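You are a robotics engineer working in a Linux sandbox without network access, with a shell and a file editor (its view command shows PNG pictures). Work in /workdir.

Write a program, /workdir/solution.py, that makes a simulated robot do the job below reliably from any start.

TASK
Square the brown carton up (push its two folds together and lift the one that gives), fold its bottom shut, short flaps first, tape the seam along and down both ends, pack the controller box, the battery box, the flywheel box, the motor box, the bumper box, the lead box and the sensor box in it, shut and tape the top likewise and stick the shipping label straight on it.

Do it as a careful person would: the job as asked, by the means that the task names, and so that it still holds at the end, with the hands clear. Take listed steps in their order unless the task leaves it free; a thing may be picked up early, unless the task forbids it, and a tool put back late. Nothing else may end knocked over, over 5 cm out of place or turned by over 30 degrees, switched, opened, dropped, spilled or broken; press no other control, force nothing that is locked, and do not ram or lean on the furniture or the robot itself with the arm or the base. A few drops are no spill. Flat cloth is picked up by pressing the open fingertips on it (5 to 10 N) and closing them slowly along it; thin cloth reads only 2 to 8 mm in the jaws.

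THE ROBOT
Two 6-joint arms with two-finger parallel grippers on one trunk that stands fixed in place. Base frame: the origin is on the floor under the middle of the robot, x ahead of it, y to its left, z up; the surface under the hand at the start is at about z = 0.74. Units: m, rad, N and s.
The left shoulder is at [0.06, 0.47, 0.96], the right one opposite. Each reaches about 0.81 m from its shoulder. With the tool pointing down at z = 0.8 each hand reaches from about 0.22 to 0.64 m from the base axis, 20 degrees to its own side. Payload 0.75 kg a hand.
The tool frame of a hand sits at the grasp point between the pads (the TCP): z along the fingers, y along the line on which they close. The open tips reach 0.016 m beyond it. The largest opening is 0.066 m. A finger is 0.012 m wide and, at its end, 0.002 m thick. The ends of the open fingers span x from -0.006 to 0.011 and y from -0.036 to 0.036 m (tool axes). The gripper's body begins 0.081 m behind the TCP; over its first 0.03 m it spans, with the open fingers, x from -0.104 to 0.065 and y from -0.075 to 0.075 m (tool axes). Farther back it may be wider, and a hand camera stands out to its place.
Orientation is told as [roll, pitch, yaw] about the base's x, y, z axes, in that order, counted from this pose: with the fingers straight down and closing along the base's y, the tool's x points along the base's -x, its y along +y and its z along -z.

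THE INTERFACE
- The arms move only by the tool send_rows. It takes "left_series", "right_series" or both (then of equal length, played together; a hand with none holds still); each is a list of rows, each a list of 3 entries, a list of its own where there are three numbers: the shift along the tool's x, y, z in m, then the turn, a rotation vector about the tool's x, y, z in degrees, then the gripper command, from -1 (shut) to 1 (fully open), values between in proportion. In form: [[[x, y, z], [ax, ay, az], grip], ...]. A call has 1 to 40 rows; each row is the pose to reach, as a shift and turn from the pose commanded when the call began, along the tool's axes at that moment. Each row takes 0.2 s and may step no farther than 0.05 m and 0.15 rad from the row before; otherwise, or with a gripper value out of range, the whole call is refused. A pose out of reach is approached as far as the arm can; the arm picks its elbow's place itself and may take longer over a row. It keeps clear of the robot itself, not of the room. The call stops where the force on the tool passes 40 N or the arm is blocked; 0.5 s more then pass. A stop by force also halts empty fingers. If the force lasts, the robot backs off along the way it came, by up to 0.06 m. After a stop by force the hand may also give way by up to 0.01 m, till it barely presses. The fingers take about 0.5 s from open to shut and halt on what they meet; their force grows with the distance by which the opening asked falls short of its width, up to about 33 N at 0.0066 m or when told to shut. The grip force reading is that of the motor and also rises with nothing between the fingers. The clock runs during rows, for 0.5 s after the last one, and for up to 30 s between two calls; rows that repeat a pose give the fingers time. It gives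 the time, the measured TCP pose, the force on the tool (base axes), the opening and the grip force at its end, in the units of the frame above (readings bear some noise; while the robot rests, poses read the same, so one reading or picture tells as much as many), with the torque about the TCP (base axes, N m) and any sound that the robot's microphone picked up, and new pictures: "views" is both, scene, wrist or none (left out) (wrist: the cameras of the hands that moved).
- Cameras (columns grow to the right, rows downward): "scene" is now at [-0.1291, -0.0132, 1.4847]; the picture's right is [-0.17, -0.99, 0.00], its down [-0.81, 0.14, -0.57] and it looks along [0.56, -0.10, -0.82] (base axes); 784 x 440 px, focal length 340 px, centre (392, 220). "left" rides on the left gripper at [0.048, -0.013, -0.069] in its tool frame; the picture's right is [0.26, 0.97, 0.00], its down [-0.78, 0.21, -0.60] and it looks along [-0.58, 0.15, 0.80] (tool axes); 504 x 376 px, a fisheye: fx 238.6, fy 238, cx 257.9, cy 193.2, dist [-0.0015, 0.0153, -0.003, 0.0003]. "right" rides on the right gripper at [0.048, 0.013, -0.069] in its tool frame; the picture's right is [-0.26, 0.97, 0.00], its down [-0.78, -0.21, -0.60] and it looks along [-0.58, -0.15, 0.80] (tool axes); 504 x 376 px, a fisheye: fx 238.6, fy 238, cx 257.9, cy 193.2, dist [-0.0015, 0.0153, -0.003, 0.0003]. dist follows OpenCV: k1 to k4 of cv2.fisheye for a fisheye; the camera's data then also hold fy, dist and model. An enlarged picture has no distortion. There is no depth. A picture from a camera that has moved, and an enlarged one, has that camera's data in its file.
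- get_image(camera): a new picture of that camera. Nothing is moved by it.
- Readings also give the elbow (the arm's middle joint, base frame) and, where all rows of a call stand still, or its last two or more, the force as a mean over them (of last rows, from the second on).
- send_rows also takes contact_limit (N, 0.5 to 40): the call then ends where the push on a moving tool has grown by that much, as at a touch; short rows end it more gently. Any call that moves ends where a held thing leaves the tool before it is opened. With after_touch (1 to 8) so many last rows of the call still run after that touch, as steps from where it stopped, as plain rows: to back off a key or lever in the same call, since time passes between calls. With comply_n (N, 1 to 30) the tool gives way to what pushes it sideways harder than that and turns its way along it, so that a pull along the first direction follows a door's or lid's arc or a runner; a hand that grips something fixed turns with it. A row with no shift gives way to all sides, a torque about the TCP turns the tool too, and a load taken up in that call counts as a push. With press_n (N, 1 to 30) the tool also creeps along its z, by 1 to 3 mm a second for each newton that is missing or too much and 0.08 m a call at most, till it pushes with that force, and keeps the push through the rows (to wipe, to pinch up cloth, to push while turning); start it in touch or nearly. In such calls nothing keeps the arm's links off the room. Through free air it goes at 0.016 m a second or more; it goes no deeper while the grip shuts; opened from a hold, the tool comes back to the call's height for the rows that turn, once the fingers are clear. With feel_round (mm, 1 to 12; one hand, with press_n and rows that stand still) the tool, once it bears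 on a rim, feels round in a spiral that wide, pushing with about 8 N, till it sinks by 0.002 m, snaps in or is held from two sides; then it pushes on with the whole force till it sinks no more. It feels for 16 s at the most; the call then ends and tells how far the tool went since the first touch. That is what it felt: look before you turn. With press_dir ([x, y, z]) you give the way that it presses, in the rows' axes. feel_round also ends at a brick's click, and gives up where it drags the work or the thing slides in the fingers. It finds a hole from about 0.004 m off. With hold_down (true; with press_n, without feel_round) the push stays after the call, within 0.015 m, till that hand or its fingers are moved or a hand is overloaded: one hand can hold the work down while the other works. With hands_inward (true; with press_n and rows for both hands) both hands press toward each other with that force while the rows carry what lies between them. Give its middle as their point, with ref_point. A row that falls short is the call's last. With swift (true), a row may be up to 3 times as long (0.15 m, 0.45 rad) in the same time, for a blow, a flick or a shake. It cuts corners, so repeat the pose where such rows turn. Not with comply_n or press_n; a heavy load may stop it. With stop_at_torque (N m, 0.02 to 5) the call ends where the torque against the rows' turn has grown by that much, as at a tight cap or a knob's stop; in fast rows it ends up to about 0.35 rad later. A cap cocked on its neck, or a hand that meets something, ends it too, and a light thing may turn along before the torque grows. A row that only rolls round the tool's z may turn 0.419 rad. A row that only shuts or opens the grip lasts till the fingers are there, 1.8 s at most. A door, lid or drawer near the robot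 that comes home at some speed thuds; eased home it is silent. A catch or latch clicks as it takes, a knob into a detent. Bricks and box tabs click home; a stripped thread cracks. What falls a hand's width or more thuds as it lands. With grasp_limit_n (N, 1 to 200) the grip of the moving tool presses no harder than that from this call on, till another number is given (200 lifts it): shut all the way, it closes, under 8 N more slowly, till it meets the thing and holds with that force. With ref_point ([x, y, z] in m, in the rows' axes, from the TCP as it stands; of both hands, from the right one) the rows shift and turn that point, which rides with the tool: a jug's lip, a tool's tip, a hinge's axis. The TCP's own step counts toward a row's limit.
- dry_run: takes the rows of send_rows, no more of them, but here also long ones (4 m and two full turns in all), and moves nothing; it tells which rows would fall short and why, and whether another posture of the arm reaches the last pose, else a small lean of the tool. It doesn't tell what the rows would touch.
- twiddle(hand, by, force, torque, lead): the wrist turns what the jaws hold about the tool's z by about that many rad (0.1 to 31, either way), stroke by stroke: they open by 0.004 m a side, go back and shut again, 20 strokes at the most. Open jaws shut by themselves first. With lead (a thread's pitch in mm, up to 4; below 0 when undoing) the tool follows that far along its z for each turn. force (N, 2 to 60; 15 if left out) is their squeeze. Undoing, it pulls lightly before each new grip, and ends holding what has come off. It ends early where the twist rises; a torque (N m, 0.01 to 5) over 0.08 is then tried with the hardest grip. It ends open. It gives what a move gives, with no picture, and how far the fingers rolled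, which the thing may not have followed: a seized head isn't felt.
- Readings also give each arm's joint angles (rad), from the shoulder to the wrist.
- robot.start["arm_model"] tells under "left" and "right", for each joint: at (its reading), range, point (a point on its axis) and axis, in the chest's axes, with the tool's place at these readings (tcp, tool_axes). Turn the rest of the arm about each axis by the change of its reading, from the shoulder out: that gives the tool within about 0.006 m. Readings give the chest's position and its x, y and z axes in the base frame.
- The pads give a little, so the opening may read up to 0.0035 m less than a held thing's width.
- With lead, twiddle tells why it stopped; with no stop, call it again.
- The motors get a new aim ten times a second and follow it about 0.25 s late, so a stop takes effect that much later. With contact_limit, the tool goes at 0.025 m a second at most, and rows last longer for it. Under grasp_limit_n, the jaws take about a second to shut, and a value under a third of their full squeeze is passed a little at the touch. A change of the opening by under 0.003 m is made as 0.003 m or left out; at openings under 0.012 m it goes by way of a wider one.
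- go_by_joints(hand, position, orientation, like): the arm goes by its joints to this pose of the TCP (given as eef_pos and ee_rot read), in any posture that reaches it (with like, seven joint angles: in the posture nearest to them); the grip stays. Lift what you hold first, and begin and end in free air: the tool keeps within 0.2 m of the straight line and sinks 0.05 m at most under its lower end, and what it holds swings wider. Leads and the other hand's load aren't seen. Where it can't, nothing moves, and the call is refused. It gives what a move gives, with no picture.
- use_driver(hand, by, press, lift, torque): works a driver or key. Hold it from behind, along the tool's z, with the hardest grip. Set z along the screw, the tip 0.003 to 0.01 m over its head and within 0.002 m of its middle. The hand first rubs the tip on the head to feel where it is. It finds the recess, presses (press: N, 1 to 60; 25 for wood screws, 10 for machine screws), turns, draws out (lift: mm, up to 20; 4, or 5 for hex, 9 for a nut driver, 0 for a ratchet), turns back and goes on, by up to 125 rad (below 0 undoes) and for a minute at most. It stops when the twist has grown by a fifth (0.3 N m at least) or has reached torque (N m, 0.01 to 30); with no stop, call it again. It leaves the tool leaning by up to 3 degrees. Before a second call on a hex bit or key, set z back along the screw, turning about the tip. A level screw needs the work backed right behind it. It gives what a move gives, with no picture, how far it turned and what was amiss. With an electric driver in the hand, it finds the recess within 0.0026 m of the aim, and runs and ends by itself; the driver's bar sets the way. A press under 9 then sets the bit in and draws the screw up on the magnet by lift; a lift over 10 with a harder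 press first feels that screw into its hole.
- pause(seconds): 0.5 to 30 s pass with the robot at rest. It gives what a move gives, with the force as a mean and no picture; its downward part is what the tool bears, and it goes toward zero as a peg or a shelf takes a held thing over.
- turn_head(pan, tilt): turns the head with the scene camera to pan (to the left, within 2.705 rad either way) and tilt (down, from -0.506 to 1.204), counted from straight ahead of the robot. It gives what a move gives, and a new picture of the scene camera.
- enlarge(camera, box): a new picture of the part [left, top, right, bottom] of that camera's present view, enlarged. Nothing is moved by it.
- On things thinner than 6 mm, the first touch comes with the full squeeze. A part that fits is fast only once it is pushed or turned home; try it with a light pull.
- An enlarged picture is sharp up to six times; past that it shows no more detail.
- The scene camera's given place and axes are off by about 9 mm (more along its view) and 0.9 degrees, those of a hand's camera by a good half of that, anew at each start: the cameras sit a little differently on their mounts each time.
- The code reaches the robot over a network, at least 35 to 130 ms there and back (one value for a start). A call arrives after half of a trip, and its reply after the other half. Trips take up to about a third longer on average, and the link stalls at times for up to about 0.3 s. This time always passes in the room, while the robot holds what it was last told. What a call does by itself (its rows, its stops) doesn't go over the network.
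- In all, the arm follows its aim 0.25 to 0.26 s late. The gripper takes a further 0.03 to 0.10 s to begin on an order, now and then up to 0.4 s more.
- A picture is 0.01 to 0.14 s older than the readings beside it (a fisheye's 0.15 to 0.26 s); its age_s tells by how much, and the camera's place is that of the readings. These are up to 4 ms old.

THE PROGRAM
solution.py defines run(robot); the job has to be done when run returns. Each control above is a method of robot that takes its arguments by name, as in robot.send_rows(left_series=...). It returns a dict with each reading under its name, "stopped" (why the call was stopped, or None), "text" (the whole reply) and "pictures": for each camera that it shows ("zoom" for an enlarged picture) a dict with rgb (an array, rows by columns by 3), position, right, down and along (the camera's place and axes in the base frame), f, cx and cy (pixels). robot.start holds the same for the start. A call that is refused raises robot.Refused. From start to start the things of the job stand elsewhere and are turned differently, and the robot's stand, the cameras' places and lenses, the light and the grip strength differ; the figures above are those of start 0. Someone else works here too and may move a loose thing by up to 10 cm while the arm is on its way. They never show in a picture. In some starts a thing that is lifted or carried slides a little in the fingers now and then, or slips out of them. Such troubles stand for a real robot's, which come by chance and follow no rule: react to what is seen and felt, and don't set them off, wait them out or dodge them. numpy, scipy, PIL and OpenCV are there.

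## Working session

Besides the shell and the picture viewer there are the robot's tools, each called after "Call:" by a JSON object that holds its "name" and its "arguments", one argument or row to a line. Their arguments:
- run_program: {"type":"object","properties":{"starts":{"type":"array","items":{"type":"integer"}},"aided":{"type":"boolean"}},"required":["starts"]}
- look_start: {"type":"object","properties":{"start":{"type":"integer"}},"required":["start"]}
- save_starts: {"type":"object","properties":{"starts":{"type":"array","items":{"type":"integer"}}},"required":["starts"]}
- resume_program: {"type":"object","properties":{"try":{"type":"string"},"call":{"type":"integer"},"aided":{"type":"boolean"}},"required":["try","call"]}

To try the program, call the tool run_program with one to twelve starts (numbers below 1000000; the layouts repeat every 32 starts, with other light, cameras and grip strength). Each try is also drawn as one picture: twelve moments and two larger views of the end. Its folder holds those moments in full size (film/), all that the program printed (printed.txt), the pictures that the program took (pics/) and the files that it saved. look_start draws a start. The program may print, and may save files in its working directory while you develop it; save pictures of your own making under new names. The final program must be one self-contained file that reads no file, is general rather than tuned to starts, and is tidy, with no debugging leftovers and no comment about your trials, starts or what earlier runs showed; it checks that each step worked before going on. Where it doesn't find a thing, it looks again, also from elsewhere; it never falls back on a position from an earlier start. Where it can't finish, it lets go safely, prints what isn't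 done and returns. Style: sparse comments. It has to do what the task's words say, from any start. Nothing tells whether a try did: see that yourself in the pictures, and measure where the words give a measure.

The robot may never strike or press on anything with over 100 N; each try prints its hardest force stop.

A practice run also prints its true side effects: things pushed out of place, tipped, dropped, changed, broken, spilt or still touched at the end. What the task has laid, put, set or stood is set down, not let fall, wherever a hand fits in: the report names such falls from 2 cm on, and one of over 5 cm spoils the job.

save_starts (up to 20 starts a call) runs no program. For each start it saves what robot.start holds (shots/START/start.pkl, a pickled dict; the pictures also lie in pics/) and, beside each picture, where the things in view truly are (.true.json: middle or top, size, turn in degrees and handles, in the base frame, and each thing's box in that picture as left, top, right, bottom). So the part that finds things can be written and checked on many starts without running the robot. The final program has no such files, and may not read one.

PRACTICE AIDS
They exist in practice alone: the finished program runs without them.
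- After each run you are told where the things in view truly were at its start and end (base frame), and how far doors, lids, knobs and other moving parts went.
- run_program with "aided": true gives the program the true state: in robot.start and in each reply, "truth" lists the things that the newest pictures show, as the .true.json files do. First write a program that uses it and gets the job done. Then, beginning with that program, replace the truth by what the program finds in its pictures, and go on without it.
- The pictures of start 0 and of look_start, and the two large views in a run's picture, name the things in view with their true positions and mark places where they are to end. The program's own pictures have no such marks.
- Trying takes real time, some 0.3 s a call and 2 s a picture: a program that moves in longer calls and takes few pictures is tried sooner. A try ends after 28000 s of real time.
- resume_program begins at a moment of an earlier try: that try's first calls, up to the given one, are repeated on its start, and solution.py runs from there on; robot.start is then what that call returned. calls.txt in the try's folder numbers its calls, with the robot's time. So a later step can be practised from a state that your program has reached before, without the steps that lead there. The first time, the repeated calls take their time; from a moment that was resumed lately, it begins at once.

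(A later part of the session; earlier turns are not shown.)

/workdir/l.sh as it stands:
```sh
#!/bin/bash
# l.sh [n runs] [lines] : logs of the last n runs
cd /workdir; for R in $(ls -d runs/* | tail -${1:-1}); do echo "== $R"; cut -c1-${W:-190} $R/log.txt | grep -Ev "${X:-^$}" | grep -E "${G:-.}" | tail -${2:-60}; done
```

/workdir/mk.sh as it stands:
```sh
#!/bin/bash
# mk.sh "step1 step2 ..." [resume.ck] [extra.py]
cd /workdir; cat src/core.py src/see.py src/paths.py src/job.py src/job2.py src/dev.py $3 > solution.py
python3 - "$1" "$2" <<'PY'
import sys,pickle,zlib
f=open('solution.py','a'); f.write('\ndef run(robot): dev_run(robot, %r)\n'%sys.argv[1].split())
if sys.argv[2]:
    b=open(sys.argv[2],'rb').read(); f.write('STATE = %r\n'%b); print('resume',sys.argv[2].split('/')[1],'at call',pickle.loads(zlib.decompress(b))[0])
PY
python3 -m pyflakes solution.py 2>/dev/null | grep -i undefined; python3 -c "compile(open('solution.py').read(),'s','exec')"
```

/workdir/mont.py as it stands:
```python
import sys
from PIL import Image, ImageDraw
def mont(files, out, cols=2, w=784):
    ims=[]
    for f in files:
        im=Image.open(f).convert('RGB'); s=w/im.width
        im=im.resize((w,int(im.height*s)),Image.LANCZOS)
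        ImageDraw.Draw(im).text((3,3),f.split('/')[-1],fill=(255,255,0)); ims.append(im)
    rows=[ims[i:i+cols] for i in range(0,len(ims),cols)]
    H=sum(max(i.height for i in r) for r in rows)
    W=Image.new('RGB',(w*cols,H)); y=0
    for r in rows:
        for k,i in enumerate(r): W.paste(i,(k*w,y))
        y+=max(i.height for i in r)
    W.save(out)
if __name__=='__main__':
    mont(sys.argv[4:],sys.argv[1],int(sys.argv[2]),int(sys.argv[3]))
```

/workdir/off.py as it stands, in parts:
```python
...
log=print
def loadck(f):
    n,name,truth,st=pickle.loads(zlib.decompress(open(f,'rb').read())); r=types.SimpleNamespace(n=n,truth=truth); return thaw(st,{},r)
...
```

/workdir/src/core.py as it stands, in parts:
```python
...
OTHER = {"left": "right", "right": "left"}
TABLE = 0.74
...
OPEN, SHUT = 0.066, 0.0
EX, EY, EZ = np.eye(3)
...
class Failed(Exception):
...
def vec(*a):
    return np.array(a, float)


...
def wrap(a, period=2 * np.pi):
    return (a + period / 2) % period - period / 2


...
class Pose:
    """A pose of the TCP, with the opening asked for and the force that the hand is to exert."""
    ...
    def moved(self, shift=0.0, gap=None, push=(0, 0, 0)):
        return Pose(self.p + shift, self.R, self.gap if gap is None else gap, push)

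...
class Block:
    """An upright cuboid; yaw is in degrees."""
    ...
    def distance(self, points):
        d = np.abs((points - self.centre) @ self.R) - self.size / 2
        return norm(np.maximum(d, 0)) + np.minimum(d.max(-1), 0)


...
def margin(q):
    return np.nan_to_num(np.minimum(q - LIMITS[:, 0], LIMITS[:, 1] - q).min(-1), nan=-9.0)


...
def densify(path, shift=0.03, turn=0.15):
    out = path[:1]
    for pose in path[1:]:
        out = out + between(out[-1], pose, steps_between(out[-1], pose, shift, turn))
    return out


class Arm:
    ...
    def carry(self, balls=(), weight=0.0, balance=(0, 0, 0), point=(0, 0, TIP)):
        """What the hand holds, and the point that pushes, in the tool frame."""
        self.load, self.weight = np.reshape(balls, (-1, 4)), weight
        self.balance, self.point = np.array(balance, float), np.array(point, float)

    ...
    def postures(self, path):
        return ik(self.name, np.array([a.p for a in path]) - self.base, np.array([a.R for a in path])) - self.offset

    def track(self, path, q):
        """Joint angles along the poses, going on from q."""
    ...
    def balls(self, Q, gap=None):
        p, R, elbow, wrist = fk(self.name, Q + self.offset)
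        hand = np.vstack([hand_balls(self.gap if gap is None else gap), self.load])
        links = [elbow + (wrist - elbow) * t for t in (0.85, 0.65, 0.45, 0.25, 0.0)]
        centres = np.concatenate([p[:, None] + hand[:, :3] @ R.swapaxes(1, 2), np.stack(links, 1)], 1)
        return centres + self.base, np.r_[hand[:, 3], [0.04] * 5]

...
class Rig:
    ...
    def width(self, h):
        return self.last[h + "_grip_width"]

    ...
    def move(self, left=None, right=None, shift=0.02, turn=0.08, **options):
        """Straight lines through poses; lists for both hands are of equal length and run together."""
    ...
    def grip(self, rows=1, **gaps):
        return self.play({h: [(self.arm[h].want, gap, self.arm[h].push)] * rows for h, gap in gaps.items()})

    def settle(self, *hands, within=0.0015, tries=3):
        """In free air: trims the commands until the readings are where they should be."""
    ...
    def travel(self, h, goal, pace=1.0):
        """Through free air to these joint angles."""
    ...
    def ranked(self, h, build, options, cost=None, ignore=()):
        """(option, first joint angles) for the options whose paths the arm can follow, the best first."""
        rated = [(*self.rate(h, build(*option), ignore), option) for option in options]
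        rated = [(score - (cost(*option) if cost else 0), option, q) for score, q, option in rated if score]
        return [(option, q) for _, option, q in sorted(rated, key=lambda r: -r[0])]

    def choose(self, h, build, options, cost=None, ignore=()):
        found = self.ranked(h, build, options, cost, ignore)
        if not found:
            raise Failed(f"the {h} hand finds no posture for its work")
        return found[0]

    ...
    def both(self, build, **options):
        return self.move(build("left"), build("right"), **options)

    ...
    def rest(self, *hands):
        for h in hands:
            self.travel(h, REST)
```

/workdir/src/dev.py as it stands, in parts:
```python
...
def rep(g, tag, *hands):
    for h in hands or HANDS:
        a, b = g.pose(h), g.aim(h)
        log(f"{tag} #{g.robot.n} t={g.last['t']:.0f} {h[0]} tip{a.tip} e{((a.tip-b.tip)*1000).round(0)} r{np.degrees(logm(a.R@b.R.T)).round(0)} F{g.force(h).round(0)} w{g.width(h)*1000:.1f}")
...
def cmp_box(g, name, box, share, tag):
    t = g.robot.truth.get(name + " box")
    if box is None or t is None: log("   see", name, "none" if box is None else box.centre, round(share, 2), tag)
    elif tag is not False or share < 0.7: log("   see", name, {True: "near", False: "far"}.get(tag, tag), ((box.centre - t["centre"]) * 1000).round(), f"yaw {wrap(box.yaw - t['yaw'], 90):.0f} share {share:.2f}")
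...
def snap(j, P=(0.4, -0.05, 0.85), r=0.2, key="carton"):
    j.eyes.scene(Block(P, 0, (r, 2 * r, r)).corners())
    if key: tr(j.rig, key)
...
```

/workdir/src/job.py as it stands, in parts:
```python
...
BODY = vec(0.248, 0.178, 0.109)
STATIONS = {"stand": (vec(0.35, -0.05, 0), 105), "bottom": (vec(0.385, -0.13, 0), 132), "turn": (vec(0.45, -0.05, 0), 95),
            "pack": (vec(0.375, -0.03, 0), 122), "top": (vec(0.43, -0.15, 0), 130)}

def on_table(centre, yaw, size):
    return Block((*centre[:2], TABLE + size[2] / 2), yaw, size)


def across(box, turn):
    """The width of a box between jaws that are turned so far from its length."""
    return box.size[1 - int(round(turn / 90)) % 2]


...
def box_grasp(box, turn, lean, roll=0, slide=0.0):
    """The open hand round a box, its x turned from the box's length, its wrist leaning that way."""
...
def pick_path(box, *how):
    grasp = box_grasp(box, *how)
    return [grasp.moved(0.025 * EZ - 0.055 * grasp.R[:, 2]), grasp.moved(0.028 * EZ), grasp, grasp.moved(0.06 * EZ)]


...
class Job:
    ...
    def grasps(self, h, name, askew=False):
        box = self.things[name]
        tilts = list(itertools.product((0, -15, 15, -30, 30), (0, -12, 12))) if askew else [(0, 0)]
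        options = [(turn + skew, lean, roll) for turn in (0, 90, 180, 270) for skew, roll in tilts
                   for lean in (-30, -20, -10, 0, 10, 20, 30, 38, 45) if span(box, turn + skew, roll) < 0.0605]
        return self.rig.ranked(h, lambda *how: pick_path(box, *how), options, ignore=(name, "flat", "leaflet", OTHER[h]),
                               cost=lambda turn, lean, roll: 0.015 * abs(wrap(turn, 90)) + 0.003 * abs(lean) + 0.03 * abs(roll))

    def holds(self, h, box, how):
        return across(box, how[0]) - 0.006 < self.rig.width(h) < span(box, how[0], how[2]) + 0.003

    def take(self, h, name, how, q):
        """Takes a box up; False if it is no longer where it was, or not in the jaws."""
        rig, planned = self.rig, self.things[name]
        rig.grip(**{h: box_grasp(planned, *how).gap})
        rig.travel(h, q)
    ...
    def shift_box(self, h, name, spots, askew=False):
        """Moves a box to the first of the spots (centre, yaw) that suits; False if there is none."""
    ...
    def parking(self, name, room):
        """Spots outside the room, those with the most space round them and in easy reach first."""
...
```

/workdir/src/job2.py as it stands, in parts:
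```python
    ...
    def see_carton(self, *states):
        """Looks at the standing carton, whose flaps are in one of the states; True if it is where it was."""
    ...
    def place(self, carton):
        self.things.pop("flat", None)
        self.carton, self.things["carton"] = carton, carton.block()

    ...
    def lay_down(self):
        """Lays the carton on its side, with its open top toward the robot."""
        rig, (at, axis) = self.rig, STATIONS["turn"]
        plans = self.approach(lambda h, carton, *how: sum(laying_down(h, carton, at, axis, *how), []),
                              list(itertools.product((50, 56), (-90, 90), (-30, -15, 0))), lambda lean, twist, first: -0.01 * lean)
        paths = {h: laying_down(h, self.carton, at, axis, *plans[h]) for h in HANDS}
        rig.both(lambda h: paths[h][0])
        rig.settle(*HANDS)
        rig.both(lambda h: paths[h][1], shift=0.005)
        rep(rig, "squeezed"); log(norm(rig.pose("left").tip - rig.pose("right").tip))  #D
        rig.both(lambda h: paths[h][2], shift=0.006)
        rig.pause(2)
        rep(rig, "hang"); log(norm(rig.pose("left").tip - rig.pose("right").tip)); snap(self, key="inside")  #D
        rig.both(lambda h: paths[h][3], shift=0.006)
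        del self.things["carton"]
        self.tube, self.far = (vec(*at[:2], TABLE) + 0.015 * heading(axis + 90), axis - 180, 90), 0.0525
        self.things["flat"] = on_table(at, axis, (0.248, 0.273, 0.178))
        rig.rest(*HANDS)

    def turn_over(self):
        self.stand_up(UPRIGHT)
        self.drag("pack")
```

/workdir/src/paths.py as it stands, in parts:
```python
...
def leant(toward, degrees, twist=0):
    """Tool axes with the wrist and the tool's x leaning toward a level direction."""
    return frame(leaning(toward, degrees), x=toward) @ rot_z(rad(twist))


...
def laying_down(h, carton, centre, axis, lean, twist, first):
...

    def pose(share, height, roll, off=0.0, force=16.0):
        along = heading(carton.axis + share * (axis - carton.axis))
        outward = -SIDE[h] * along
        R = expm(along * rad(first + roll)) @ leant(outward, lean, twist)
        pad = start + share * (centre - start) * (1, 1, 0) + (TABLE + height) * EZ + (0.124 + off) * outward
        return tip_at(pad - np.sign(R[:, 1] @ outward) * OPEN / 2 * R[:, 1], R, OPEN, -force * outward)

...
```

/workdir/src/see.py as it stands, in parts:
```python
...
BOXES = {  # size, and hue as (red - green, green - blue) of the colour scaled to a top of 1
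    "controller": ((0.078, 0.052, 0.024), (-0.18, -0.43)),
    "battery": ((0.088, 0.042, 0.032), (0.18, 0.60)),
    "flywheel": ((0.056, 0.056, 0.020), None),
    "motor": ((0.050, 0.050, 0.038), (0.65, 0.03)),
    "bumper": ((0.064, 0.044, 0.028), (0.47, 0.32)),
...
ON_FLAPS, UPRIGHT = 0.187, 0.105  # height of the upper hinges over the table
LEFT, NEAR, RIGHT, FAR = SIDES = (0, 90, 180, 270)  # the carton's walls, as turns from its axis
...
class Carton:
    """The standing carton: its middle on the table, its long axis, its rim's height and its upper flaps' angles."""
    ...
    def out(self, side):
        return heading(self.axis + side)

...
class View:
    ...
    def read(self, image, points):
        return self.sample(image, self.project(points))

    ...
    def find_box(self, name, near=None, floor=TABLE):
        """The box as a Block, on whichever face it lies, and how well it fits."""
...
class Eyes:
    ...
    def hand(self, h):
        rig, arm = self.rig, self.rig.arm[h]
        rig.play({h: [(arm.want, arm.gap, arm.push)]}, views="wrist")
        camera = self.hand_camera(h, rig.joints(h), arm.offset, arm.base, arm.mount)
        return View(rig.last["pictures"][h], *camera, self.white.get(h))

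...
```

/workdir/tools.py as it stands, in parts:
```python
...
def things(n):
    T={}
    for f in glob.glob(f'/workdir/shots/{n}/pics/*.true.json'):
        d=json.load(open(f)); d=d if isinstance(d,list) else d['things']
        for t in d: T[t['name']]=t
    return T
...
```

```bash
cd /workdir && X="carton \[" ./l.sh 1 24
```

```text
== runs/073_start0
agree 1.87 {'left': (50, 90, 0), 'right': (50, 90, -15)}
0 l [119.  62. 155.] F19 r [-125.   66.  150.] F-17 90 -44.0
1 l [120.  63. 154.] F12 r [-124.   66.  151.] F-11 91 -44.0
2 l [120.  63. 153.] F10 r [-124.   66.  152.] F-11 93 -44.0
3 l [120.  63. 152.] F11 r [-124.   66.  153.] F-11 95 -44.0
4 l [120.  63. 153.] F6 r [-125.   66.  154.] F-11 99 -46.0
5 l [120.  63. 154.] F5 r [-124.   66.  154.] F-11 103 -48.0
6 l [121.  64. 155.] F5 r [-124.   66.  154.] F-11 108 -50.0
7 l [121.  64. 156.] F6 r [-124.   68.  154.] F-11 115 -53.0
8 l [122.  64. 157.] F6 r [-123.   69.  155.] F-12 125 -56.0
9 l [122.  65. 157.] F6 r [-124.   70.  157.] F-11 135 -60.0
10 l [123.  65. 160.] F12 r [-123.   71.  156.] F-11 143 -64.0
11 l [124.  68. 161.] F14 r [-122.   69.  155.] F-11 149 -68.0
CK probe #341 t=775
DONE
```

```bash
cd /workdir && python3 - <<'E'
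s=open('src/paths.py').read()
s=s.replace("off=0.0, force=16.0","off=0.0, force=24.0")
open('src/paths.py','w').write(s)
s=open('src/job2.py').read()
s=s.replace("rig.both(lambda h: paths[h][2], shift=0.006)","rig.both(lambda h: paths[h][2], shift=0.004, turn=0.04)")
open('src/job2.py','w').write(s)
E
./mk.sh "tape lay_down turn_over" runs/065_start0/tape.ck
```

```text
resume 065_start0 at call 309
```

Call:
{"name": "resume_program", "arguments": {
  "try": "065_start0",
  "call": 309,
  "aided": true
}}

```text
start 0: the program ran to its end; ended at 859 s after 44 calls; force stops 0; side effects: none; picture: runs/074_start0/film.png
truly, at the start (base frame, m): controller box middle [0.504, 0.351, 0.752], turned -90.0 degrees; brown carton inside top [0.357, -0.026, 0.828], turned -94.0 degrees; battery box middle [0.346, 0.275, 0.756], turned 169.0 degrees; flywheel box middle [0.573, -0.086, 0.75], turned 89.0 degrees; motor box middle [0.469, 0.225, 0.759], turned -131.0 degrees; bumper box middle [0.613, 0.326, 0.754], turned -10.0 degrees; lead box middle [0.589, -0.2, 0.753], turned 131.0 degrees; sensor box middle [0.63, 0.07, 0.751], turned 156.0 degrees; shipping label middle [0.682, -0.331, 0.815], turned -88.0 degrees; brown carton front bottom flap middle [0.308, -0.022, 0.742], turned to 0.0 degrees (shut 90.0, open 0.0); brown carton back bottom flap middle [0.295, -0.191, 0.752], turned to 0.0 degrees (shut 90.0, open 0.0); brown carton left bottom flap middle [0.315, 0.013, 0.749], turned to 0.0 degrees (shut 90.0, open 0.0); brown carton back wall middle [0.388, -0.199, 0.752], turned to 178.0 degrees (shut 90.0, open 0.0); brown carton left wall middle [0.404, 0.006, 0.749], turned to 2.0 degrees (shut 90.0, open 0.0); brown carton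 left top flap middle [0.494, -0.001, 0.749], turned to 0.0 degrees (shut 90.0, open 0.0); brown carton front top flap middle [0.495, -0.037, 0.742], turned to 0.0 degrees (shut 90.0, open 0.0)
truly, at the end (base frame, m): brown carton middle [0.439, 0.017, 0.792], turned -58.0 degrees; controller box middle [0.504, 0.351, 0.752], turned -90.0 degrees; battery box middle [0.346, 0.275, 0.756], turned 169.0 degrees; flywheel box middle [0.415, 0.418, 0.75], turned -90.0 degrees; motor box middle [0.324, 0.418, 0.759], turned 91.0 degrees; bumper box middle [0.613, 0.326, 0.754], turned -10.0 degrees; lead box middle [0.383, 0.343, 0.753], turned 180.0 degrees; sensor box middle [0.63, 0.07, 0.751], turned 156.0 degrees; shipping label middle [0.682, -0.331, 0.815], turned -88.0 degrees; red tape gun middle [0.464, -0.43, 0.769], turned -11.0 degrees
truly, parts that move: brown carton front bottom flap turns from 90 (shut) to 0 (open) degrees: 0 at the start, 0 to 90.2 on the way, 90.1 at the end; brown carton back bottom flap turns from 90 (shut) to 0 (open) degrees: 0 at the start, 0 to 90.4 on the way, 90.1 at the end; brown carton left bottom flap turns from 90 (shut) to 0 (open) degrees: 0 at the start, 0 to 91.1 on the way, 89.9 at the end; brown carton back wall turns from 90 (shut) to 0 (open) degrees: 178 at the start, 92 to 178 on the way, 92 at the end; brown carton left wall turns from 90 (shut) to 0 (open) degrees: 2 at the start, 2 to 88 on the way, 88 at the end; brown carton left top flap turns from 90 (shut) to 0 (open) degrees: 0 at the start, -0.4 to 0.8 on the way, 0.8 at the end; brown carton front top flap turns from 90 (shut) to 0 (open) degrees: 0 at the start, -0.6 to 1.4 on the way, -0.6 at the end; brown carton right wall turns from 90 (shut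) to 0 (open) degrees: 88 at the start, 88 to 88 on the way, 88 at the end
```

```bash
cd /workdir && ./l.sh 1 40; python3 mont.py pics/m.png 3 420 $(ls runs/074_start0/pics/*zoom.png | tail -n +4 | sed -n '1p;3p;$p')
```

```text
== runs/074_start0
   carton [ 0.383 -0.132] 136 (90, 90, 90, 90) share 0.77 err [ 8. -1.] 1 tilt None bb90 bw92 fb90 ft2 lb91 lw88 rb94 rw88
agree 2.39 {'left': (50, 90, 0), 'right': (56, 90, -15)}
   carton [ 0.381 -0.13 ] 135 (90, 90, 90, 90) share 0.78 err [6. 1.] 0 tilt None bb90 bw92 fb90 ft2 lb91 lw88 rb94 rw88
squeezed #317 t=760 l tip[ 0.259 -0.11   0.923] e[-0. -2.  5.] r[-0. -0. -0.] F[-15.  18.  -1.] w66.0
squeezed #317 t=760 r tip[ 0.4   -0.258  0.916] e[-3.  1. -3.] r[-0.  0.  0.] F[ 20. -15.   2.] w66.0
0.2045526225712888
hang #320 t=779 l tip[0.454 0.052 0.986] e[-3. -2. -5.] r[ 1. -0. -1.] F[-6. 20. -2.] w66.0
hang #320 t=779 r tip[ 0.47  -0.153  0.994] e[-1.  1. -3.] r[-1. -1.  1.] F[ -1. -19.   0.] w66.0
0.20543289723856348
   T 
CK lay_down #324 t=797
   tube [ 0.432 -0.052] -84 shear 90 share 0.91 err [-108.  -10.] -1 88.0 88.0
agree 1.77 {'left': (22, 90), 'right': (22, 90)}
   tube [ 0.429 -0.052] -84 shear 90 share 0.91 err [-111.  -11.] -1 88.0 88.0
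pinch #334 t=817 l tip[0.323 0.059 0.874] e[ 1. -0. -0.] r[-0.  0. -0.] F[-0.  1.  2.] w2.3
pinch #334 t=817 r tip[ 0.349 -0.181  0.875] e[ 1.  2. -0.] r[-0.  0.  0.] F[-1. -3.  2.] w2.6
stood #335 t=824 l tip[0.364 0.079 0.894] e[ 2. -0.  6.] r[-0.  0.  0.] F[ 1.  1. 12.] w2.3
stood #335 t=824 r tip[ 0.425 -0.156  0.892] e[-1.  0.  4.] r[ 1. -0.  0.] F[-3. -2. 11.] w2.3
   carton [ 0.352 -0.052] 105 (0, 0, 0, 0) share 0.87 err [ 5. -3.] 1 tilt None bb90 bw92 fb90 lb90 lw88 rb90 rw88
   carton [ 0.352 -0.052] 105 (0, 0, 0, 0) share 0.86 err [ 5. -3.] 1 tilt None bb90 bw92 fb90 lb90 lw88 rb90 rw88
   carton [ 0.353 -0.052] 105 (0, 0, 0, 0) share 0.81 err [ 6. -3.] 1 tilt None bb90 bw92 fb90 lb90 lw88 rb90 rw88
drag (0, 0, 1)
pinch #348 t=847 r tip[ 0.267 -0.076  0.893] e[-1. -2. -2.] r[-0. -0.  0.] F[ 1. -0.  7.] w2.5
   carton [ 0.37 -0.03] 123 (0, 0, 0, 0) share 0.91 err [23. 19.] 19 tilt None bb90 bw92 fb90 lb90 lw88 rb90 rw88
CK turn_over #353 t=859
DONE
```

View /workdir/pics/m.png

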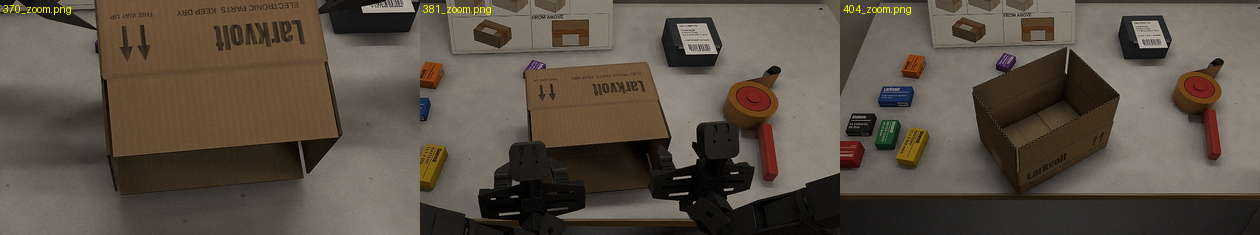

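```bash
cd /workdir && sed -i 's/axis - 180, 90), 0.0525/axis - 180, 90), 0.056/' src/job2.py && cat >> src/paths.py <<'E'


def stowing(carton, spot, lean, slide):
    """Down the carton's middle, where the hand has room, and only then along to the box's place."""
    down = box_grasp(spot, 0, lean, 0, slide)
    along = (down.p - carton.centre) @ carton.out(LEFT)

    def pose(share, z, start_lean=12):
        at = down.p + (1 - share) * (0.004 - along) * carton.out(LEFT)
        return Pose(vec(*at[:2], z), leant(carton.out(LEFT), start_lean + share * (lean - start_lean)), down.gap)

    low = TABLE + (0.102 if along > 0 else 0.085)
    return [pose(0, TABLE + 0.24, 20), pose(0.1, TABLE + 0.16), pose(0.92, max(low, down.p[2] + 0.03)), down.moved(0.012 * EZ), down]
E
cat > /tmp/a.py <<'E'
exec(open('/workdir/off.py').read())
j=loadck('runs/074_start0/turn_over.ck'); g=j.rig; c=Carton(*STATIONS['pack'],UPRIGHT); A=g.arm['left']
walls={s:Block(c.at(0,0,-.0095)+.122*c.out(s),c.axis,(.004,.17,.191)) for s in (LEFT,RIGHT)}
for name,along,floor in (('controller',-.07,0),('battery',-.07,.024),('flywheel',.008,0),('sensor',.008,.058),('bumper',.078,0),('lead',.078,.028)):
    size=BOXES[name][0]; spot=Block((*c.at(along)[:2],TABLE+.012+floor+size[2]/2),c.axis,size); print(name)
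    for lean,slide in {-.07:((18,.028),(22,.024),(22,.028),(26,.02),(26,.026)),.008:((2,0),(6,0),(10,0),(6,.006)),.078:((-6,-.022),(-10,-.018),(-14,-.018),(-18,-.014))}[along]:
        P=densify(stowing(c,spot,lean,slide),.01); Q=A.track(P,A.postures(P[:1])[0,0]); C,r=A.balls(Q,.066)
        d={s:(w.distance(C)-r) for s,w in walls.items()}
        print('  ',lean,slide,'m',margin(Q).min().round(2),'el',Q[:,2].min().round(2),*[f"{s}:{v.min()*1000:.0f}@{np.unravel_index(v.argmin(),v.shape)[0]}/{len(Q)}b{np.unravel_index(v.argmin(),v.shape)[1]}" for s,v in d.items()])
E
python3 /tmp/a.py
```

```text
controller
   18 0.028 m 0.21 el 0.9 0:30@24/25b20 180:-4@22/25b13
   22 0.024 m 0.24 el 0.96 0:27@24/25b19 180:2@24/25b13
   22 0.028 m 0.26 el 0.97 0:24@24/25b19 180:6@22/25b13
   26 0.02 m 0.27 el 0.97 0:18@24/25b19 180:8@22/25b13
   26 0.026 m 0.29 el 0.98 0:15@24/25b19 180:14@23/25b13
battery
   18 0.028 m 0.25 el 0.89 0:46@10/22b15 180:-4@21/22b13
   22 0.024 m 0.29 el 0.96 0:43@22/23b19 180:2@22/23b13
   22 0.028 m 0.3 el 0.97 0:42@21/22b19 180:6@21/22b13
   26 0.02 m 0.31 el 0.97 0:36@22/23b19 180:8@22/23b13
   26 0.026 m 0.34 el 0.98 0:34@22/23b19 180:14@22/23b13
flywheel
   2 0 m 0.19 el 0.81 0:33@23/24b20 180:11@23/24b13
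   6 0 m 0.26 el 0.94 0:34@13/24b15 180:19@21/24b13
   10 0 m 0.31 el 0.97 0:29@23/24b19 180:28@19/24b13
   6 0.006 m 0.29 el 0.96 0:29@21/24b15 180:25@22/24b13
sensor
   2 0 m 0.27 el 0.77 0:40@12/18b15 180:12@17/18b13
   6 0 m 0.34 el 0.91 0:35@13/18b15 180:22@17/18b13
   10 0 m 0.4 el 0.97 0:30@15/18b15 180:32@17/18b13
   6 0.006 m 0.37 el 0.96 0:29@15/18b15 180:28@17/18b13
bumper
   -6 -0.022 m 0.28 el 0.96 0:5@24/26b15 180:42@18/26b13
   -10 -0.018 m 0.23 el 0.9 0:8@24/26b15 180:39@16/26b13
   -14 -0.018 m 0.16 el 0.76 0:14@23/26b15 180:32@16/26b13
   -18 -0.014 m 0.09 el 0.65 0:17@24/26b15 180:29@16/26b13
lead
   -6 -0.022 m 0.33 el 0.96 0:5@21/23b15 180:42@18/23b13
   -10 -0.018 m 0.28 el 0.9 0:8@20/23b15 180:39@16/23b13
   -14 -0.018 m 0.2 el 0.76 0:14@20/23b15 180:32@16/23b13
   -18 -0.014 m 0.13 el 0.64 0:17@20/23b15 180:29@16/23b13
```

```bash
cd /workdir && python3 - <<'E'
s=open('src/job.py').read()
s=s.replace('''

def on_table(''','''
STACKS = ((-0.07, 26, 0.024), (0.008, 8, 0.0), (0.078, -14, -0.02))  # place on the carton's axis; the hand's lean and offset there
STACK_OF = dict(zip(BOXES, (0, 0, 1, 1, 2, 2, 1)))
FLOOR = TABLE + 0.012


def on_table(''',1)
s=s.replace('''        return self.rig.ranked(h, lambda *how: pick_path(box, *how), options, ignore=(name, "flat", "leaflet", OTHER[h]),
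                               cost=lambda turn, lean, roll: 0.015 * abs(wrap(turn, 90)) + 0.003 * abs(lean) + 0.03 * abs(roll))
''','''        return self.rig.ranked(h, lambda *how: pick_path(box, *how), options, ignore=(name, "flat", "leaflet", OTHER[h]),
                               cost=lambda turn, lean, roll: 0.015 * abs(wrap(turn, 90)) + 0.003 * abs(lean) + 0.03 * abs(roll))

    def packing_grasps(self, name, box):
        """Grasps with which the left hand can put this box on its stack."""
        _, lean, slide = STACKS[STACK_OF[name]]
        options = [(turn, lean + more, 0, slide) for turn in (0, 90, 180, 270) for more in (0, -3, 3) if across(box, turn) < 0.0605]
        return self.rig.ranked("left", lambda *how: pick_path(box, *how), options, ignore=(name, "leaflet", "right"),
                               cost=lambda turn, tilt, *_: 0.03 * abs(tilt - lean) + 10 * across(box, turn))
''')
open('src/job.py','w').write(s)
s=open('src/job2.py').read()
s+='''
    def stow(self, name, how, level):
        """Sets the box in the left hand down in the carton; False if it was lost on the way."""
        rig, size = self.rig, self.things[name].size
        for _ in range(4):
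            spot = Block((*self.carton.at(STACKS[STACK_OF[name]][0])[:2], level + size[2] / 2), self.carton.axis, size)
            path = stowing(self.carton, spot, how[1], how[3])
            _, q = rig.choose("left", lambda: path, [()], ignore=("carton", "right", *BOXES))
            rig.travel("left", q, pace=0.8)
            if self.see_carton():
                break
        snap(self, self.carton.at(), 0.2, None)  #D
        holds = rig.width("left") > size[1] - 0.008
        if holds:
            rig.settle("left")
            rig.move(left=[pose.moved(gap=SHUT) for pose in path[1:-1]], shift=0.01)
            rig.settle("left")
            rep(rig, "over", "left")  #D
            rig.move(left=path[-1].moved(-0.002 * EZ, SHUT), shift=0.004)
            rep(rig, "down", "left")  #D
            holds = rig.width("left") > size[1] - 0.008
            rig.arm["left"].carry()
            rig.grip(2, left=path[-1].gap)
            rig.move(left=path[-2::-1], shift=0.015)
        rig.arm["left"].carry()
        self.things[name] = spot
        box, share = self.eyes.hand("left").find_box(name, spot.centre, level)
        cmp_box(rig, name, box, share, "in"); cmp_box(rig, name, spot, 1, "put")  #D
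        return holds

    def pack(self):
        levels = [FLOOR] * 3
        self.rig.rest("right")
        for name in BOXES:
            for _ in range(6):
                found = self.packing_grasps(name, self.things[name])
                log("pack", name, found and found[0][0])  #D
                if not found:
                    self.restage(name)
                elif self.take("left", name, *found[0]) and self.stow(name, found[0][0], levels[STACK_OF[name]]):
                    levels[STACK_OF[name]] = self.things[name].top
                    break
            else:
                raise Failed(f"the {name} box cannot be packed")
        self.rig.rest("left")
        self.see_carton()

    def restage(self, name):
        """Moves a box to where it can be taken in the way that its stack needs."""
        size, room = self.things[name].size, [on_table(self.carton.centre, self.carton.axis, BODY + (0.12, 0.12, 0))]
        spots = (spot for spot in self.parking(name, room) if self.packing_grasps(name, on_table(*spot, size)))
        if not self.shift_box("left", name, list(itertools.islice(spots, 30))):
            raise Failed(f"the {name} box is out of reach")
'''
open('src/job2.py','w').write(s)
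E
cat > /tmp/a.py <<'E'
exec(open('/workdir/off.py').read())
j=loadck('runs/074_start0/turn_over.ck'); g=j.rig
for k in BOXES: f=j.packing_grasps(k,j.things[k]); print(k,[x[0][:2] for x in f])
E
python3 /tmp/a.py; ./mk.sh "turn_over pack" runs/074_start0/turn_over.ck
```

```text
controller [(0, 26), (180, 26), (0, 23), (0, 29), (180, 23), (180, 29)]
battery [(0, 26), (0, 29), (180, 26), (0, 23), (180, 23), (180, 29)]
flywheel [(90, 8), (270, 8), (180, 8), (90, 5), (90, 11), (270, 5), (270, 11), (180, 5), (180, 11), (0, 8), (0, 5), (0, 11)]
motor [(90, 8), (270, 8), (180, 8), (90, 5), (90, 11), (270, 5), (270, 11), (180, 5), (0, 8), (180, 11), (0, 5), (0, 11)]
bumper [(180, -14), (180, -17)]
lead [(180, -14), (180, -17), (180, -11), (0, -14), (0, -11), (0, -17)]
sensor []
resume 074_start0 at call 353
```

Call:
{"name": "resume_program", "arguments": {
  "try": "074_start0",
  "call": 353,
  "aided": true
}}

```text
start 0: the program ran to its end; ended at 874 s after 10 calls; force stops 0; side effects: sp board is still touched; picture: runs/075_start0/film.png
truly, at the start (base frame, m): controller box middle [0.504, 0.351, 0.752], turned -90.0 degrees; brown carton inside top [0.357, -0.026, 0.828], turned -94.0 degrees; battery box middle [0.346, 0.275, 0.756], turned 169.0 degrees; flywheel box middle [0.573, -0.086, 0.75], turned 89.0 degrees; motor box middle [0.469, 0.225, 0.759], turned -131.0 degrees; bumper box middle [0.613, 0.326, 0.754], turned -10.0 degrees; lead box middle [0.589, -0.2, 0.753], turned 131.0 degrees; sensor box middle [0.63, 0.07, 0.751], turned 156.0 degrees; shipping label middle [0.682, -0.331, 0.815], turned -88.0 degrees; brown carton front bottom flap middle [0.308, -0.022, 0.742], turned to 0.0 degrees (shut 90.0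, open 0.0); brown carton back bottom flap middle [0.295, -0.191, 0.752], turned to 0.0 degrees (shut 90.0, open 0.0); brown carton left bottom flap middle [0.315, 0.013, 0.749], turned to 0.0 degrees (shut 90.0, open 0.0); brown carton back wall middle [0.388, -0.199, 0.752], turned to 178.0 degrees (shut 90.0, open 0.0); brown carton left wall middle [0.404, 0.006, 0.749], turned to 2.0 degrees (shut 90.0, open 0.0); brown carton left top flap middle [0.494, -0.001, 0.749], turned to 0.0 degrees (shut 90.0, open 0.0); brown carton front top flap middle [0.495, -0.037, 0.742], turned to 0.0 degrees (shut 90.0, open 0.0)
truly, at the end (base frame, m): brown carton middle [0.439, 0.017, 0.792], turned -58.0 degrees; controller box middle [0.503, 0.353, 0.811], turned -90.0 degrees; battery box middle [0.346, 0.275, 0.756], turned 169.0 degrees; flywheel box middle [0.415, 0.418, 0.75], turned -90.0 degrees; motor box middle [0.324, 0.418, 0.759], turned 91.0 degrees; bumper box middle [0.613, 0.326, 0.754], turned -10.0 degrees; lead box middle [0.383, 0.343, 0.753], turned 180.0 degrees; sensor box middle [0.63, 0.07, 0.751], turned 156.0 degrees; shipping label middle [0.682, -0.331, 0.815], turned -88.0 degrees; red tape gun middle [0.464, -0.43, 0.769], turned -11.0 degrees; brown carton left wall middle [0.303, 0.073, 0.792], turned to 88.0 degrees (shut 90.0, open 0.0); brown carton left top flap middle [0.303, 0.072, 0.882], turned to 0.8 degrees (shut 90.0, open 0.0); brown carton front top flap middle [0.44, 0.018, 0.886], turned to -0.6 degrees (shut 90.0, open 0.0); brown carton left bottom flap middle [0.327, 0.037, 0.746], turned to 89.9 degrees (shut 90.0, open 0.0); brown carton front bottom flap middle [0.402, -0.005, 0.742], turned to 90.1 degrees (shut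 90.0, open 0.0); leaflet middle [0.806, 0.083, 0.873], turned -87.0 degrees
truly, parts that move: brown carton front bottom flap turns from 90 (shut) to 0 (open) degrees: 0 at the start, 0 to 90.2 on the way, 90.1 at the end; brown carton back bottom flap turns from 90 (shut) to 0 (open) degrees: 0 at the start, 0 to 90.4 on the way, 90.1 at the end; brown carton left bottom flap turns from 90 (shut) to 0 (open) degrees: 0 at the start, 0 to 91.1 on the way, 89.9 at the end; brown carton back wall turns from 90 (shut) to 0 (open) degrees: 178 at the start, 178 to 178 on the way, 178 at the end; brown carton left wall turns from 90 (shut) to 0 (open) degrees: 2 at the start, 2 to 88 on the way, 88 at the end; brown carton left top flap turns from 90 (shut) to 0 (open) degrees: 0 at the start, -0.4 to 0.8 on the way, 0.8 at the end; brown carton front top flap turns from 90 (shut) to 0 (open) degrees: 0 at the start, -0.6 to 1.4 on the way, -0.6 at the end; brown carton right wall turns from 90 (shut) to 0 (open) degrees: 88 at the start, 88 to 88 on the way, 88 at the end
```

```bash
cd /workdir && W=150 X="^over|carton \[|near" ./l.sh 1 60; python3 mont.py pics/m.png 3 480 $(ls runs/075_start0/pics/*left.png | sed -n '2p;8p;$p') $(ls runs/075_start0/pics/*zoom.png | sed -n '4p;12p;$p')
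```

```text
== runs/075_start0
pack controller (0, 26, 0, 0.024)
   grasp controller left (0, 26, 0, 0.024) finger-truth y 2 box [1. 3. 0.] lag [-1.  1. -0.] w -2.2
FAIL   File "solution.py", line 1739, in pack
    elif self.take("left", name, *found[0]) and self.stow(name, found[0][0], levels[STACK_OF[name]]):
                                                ~~~~~~~~~^^^^^^^^^^^^^^^^^^^^^^^^^^^^^^^^^^^^^^^^^^^
  File "solution.py", line 1707, in stow
    _, q = rig.choose("left", lambda: path, [()], ignore=("carton", "right", *BOXES))
           ~~~~~~~~~~^^^^^^^^^^^^^^^^^^^^^^^^^^^^^^^^^^^^^^^^^^^^^^^^^^^^^^^^^^^^^^^^
  File "solution.py", line 492, in choose
    raise Failed(f"the {h} hand finds no posture for its work")
<run_path>.Failed: the left hand finds no posture for its work
```

View /workdir/pics/m.png

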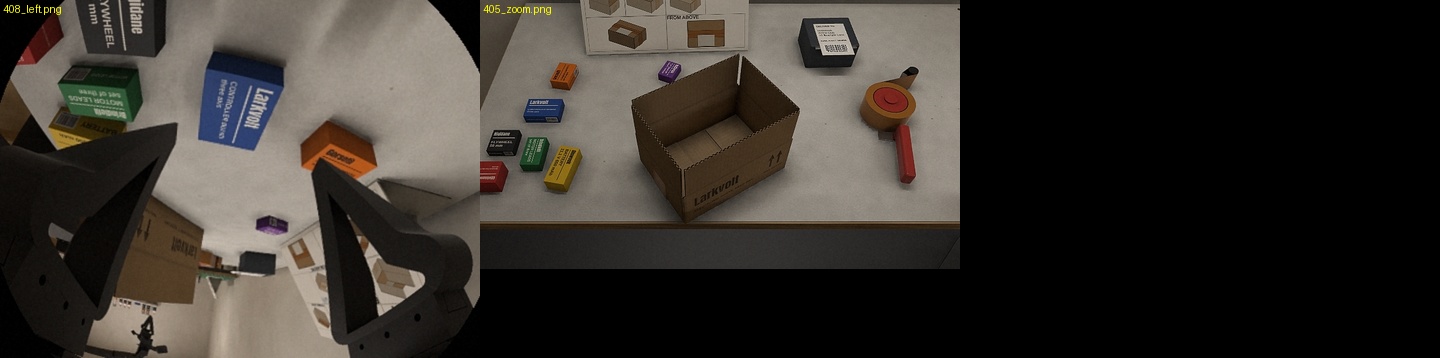

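```bash
cd /workdir && sed -i 's/ignore=("carton", "right", \*BOXES))/ignore=("carton", "table", "right", *BOXES))/' src/job2.py && ./mk.sh "turn_over pack" runs/074_start0/turn_over.ck
```

```text
resume 074_start0 at call 353
```

Call:
{"name": "resume_program", "arguments": {
  "try": "074_start0",
  "call": 353,
  "aided": true
}}

```text
start 0: the program ran to its end; ended at 1149 s after 181 calls; force stops 0; side effects: none; picture: runs/076_start0/film.png
truly, at the start (base frame, m): controller box middle [0.504, 0.351, 0.752], turned -90.0 degrees; brown carton inside top [0.357, -0.026, 0.828], turned -94.0 degrees; battery box middle [0.346, 0.275, 0.756], turned 169.0 degrees; flywheel box middle [0.573, -0.086, 0.75], turned 89.0 degrees; motor box middle [0.469, 0.225, 0.759], turned -131.0 degrees; bumper box middle [0.613, 0.326, 0.754], turned -10.0 degrees; lead box middle [0.589, -0.2, 0.753], turned 131.0 degrees; sensor box middle [0.63, 0.07, 0.751], turned 156.0 degrees; shipping label middle [0.682, -0.331, 0.815], turned -88.0 degrees; brown carton front bottom flap middle [0.308, -0.022, 0.742], turned to 0.0 degrees (shut 90.0, open 0.0); brown carton back bottom flap middle [0.295, -0.191, 0.752], turned to 0.0 degrees (shut 90.0, open 0.0); brown carton left bottom flap middle [0.315, 0.013, 0.749], turned to 0.0 degrees (shut 90.0, open 0.0); brown carton back wall middle [0.388, -0.199, 0.752], turned to 178.0 degrees (shut 90.0, open 0.0); brown carton left wall middle [0.404, 0.006, 0.749], turned to 2.0 degrees (shut 90.0, open 0.0); brown carton left top flap middle [0.494, -0.001, 0.749], turned to 0.0 degrees (shut 90.0, open 0.0); brown carton front top flap middle [0.495, -0.037, 0.742], turned to 0.0 degrees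 (shut 90.0, open 0.0)
truly, at the end (base frame, m): brown carton middle [0.439, 0.017, 0.792], turned -58.0 degrees; controller box middle [0.403, -0.094, 0.759], turned -59.0 degrees; battery box middle [0.407, -0.092, 0.787], turned 124.0 degrees; flywheel box middle [0.361, -0.024, 0.755], turned -57.0 degrees; motor box middle [0.361, -0.023, 0.784], turned -57.0 degrees; bumper box middle [0.324, 0.036, 0.761], turned 123.0 degrees; lead box middle [0.323, 0.037, 0.788], turned 123.0 degrees; sensor box middle [0.364, -0.027, 0.814], turned 123.0 degrees; shipping label middle [0.682, -0.331, 0.815], turned -88.0 degrees; red tape gun middle [0.464, -0.43, 0.769], turned -11.0 degrees
truly, parts that move: brown carton front bottom flap turns from 90 (shut) to 0 (open) degrees: 0 at the start, 0 to 90.1 on the way, 90.1 at the end; brown carton back bottom flap turns from 90 (shut) to 0 (open) degrees: 0 at the start, 0 to 90.1 on the way, 90.1 at the end; brown carton left bottom flap turns from 90 (shut) to 0 (open) degrees: 0 at the start, 0 to 89.9 on the way, 89.8 at the end; brown carton back wall turns from 90 (shut) to 0 (open) degrees: 178 at the start, 92 to 178 on the way, 92 at the end; brown carton left wall turns from 90 (shut) to 0 (open) degrees: 2 at the start, 2 to 88 on the way, 88 at the end; brown carton left top flap turns from 90 (shut) to 0 (open) degrees: 0 at the start, 0 to 0.8 on the way, 0.8 at the end; brown carton front top flap turns from 90 (shut) to 0 (open) degrees: 0 at the start, -0.6 to 0 on the way, -0.6 at the end; brown carton right top flap turns from 90 (shut) to 0 (open) degrees: -0.3 at the start, -0.3 to -0.3 on the way, -0.3 at the end
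```

```bash
cd /workdir && W=150 X="^over|carton \[|near" ./l.sh 1 60; python3 mont.py pics/m.png 3 440 $(ls runs/076_start0/pics/*left.png | sed -n '2p;8p;$p') $(ls runs/076_start0/pics/*zoom.png | sed -n '4p;12p;$p')
```

```text
== runs/076_start0
pack controller (0, 26, 0, 0.024)
   grasp controller left (0, 26, 0, 0.024) finger-truth y 4 box [0. 3. 0.] lag [-3. -1. -1.] w -1.9
down #373 t=890 l tip[ 0.398 -0.075  0.762] e[ 0. -3.  3.] r[-1. -0.  0.] F[-0.  0.  1.] w50.1
   see controller in [10. -3.  5.] yaw 0 share 0.73
   see controller put [5. 6. 5.] yaw 2 share 1.00
pack battery (0, 26, 0, 0.024)
   grasp battery left (0, 26, 0, 0.024) finger-truth y 2 box [4. 2. 0.] lag [ 4. -1.  2.] w -0.8
down #398 t=929 l tip[ 0.399 -0.07   0.782] e[ 0.  1. -0.] r[0. 0. 0.] F[ 0. -0.  1.] w41.2
   see battery in [7. 3. 5.] yaw -1 share 0.67
   see battery put [3. 4. 5.] yaw -1 share 1.00
pack flywheel (90, 8, 0, 0.0)
   grasp flywheel left (90, 8, 0, 0.0) finger-truth y 2 box [5. 2. 0.] lag [3. 2. 2.] w -1.1
down #421 t=966 l tip[ 0.368 -0.025  0.758] e[ 0. -1.  2.] r[-0.  0.  0.] F[-1.  2.  0.] w54.9
   see flywheel in [6. 4. 7.] yaw 1 share 0.76
   see flywheel put [6. 1. 7.] yaw 0 share 1.00
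pack motor (270, 8, 0, 0.0)
   grasp motor left (270, 8, 0, 0.0) finger-truth y -3 box [2. 3. 0.] lag [-1. -1.  1.] w -1.0
down #443 t=1006 l tip[ 0.367 -0.024  0.779] e[-1.  0.  0.] r[-0.  0. -0.] F[ 0. -1. -0.] w49.0
   see motor in [7. 2. 7.] yaw 1 share 0.91
   see motor put [6. 0. 7.] yaw -0 share 1.00
pack bumper (180, -14, 0, -0.02)
   grasp bumper left (180, -14, 0, -0.02) finger-truth y -4 box [2. 3. 0.] lag [ 1. -1.  2.] w -1.1
down #467 t=1046 l tip[0.34  0.019 0.757] e[ 1. -2.  0.] r[-0.  0. -0.] F[-1.  0.  0.] w42.9
   see bumper none 0.0 in
   see bumper put [ 5. -0.  5.] yaw -0 share 1.00
pack lead (180, -14, 0, -0.02)
   grasp lead left (180, -14, 0, -0.02) finger-truth y 3 box [5. 3. 0.] lag [-0. -0.  1.] w -1.1
down #491 t=1083 l tip[0.339 0.023 0.784] e[ 1.  1. -1.] r[ 0.  0. -0.] F[ 0. -1.  1.] w38.9
   see lead none 0.0 in
   see lead put [ 6. -1.  5.] yaw -0 share 1.00
pack sensor []
shift sensor left (0, 45, 0) [0.325 0.435 0.751] 180
   grasp sensor left (0, 45, 0) finger-truth y 6 box [6. 3. 0.] lag [-2.  0. -3.] w -1.9
   see sensor put [5. 3. 0.] yaw 0 share 1.00
pack sensor (0, 8, 0, 0.0)
   grasp sensor left (0, 8, 0, 0.0) finger-truth y 2 box [4. 1. 0.] lag [ 2. -1.  2.] w -1.9
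down #529 t=1139 l tip[ 0.369 -0.025  0.815] e[ 1. -1.  1.] r[-0. -0.  0.] F[ 0. -1.  2.] w36.1
   see sensor in [ 9. -2.  7.] yaw -2 share 0.58
   see sensor put [3. 4. 7.] yaw -0 share 1.00
CK pack #534 t=1149
DONE
```

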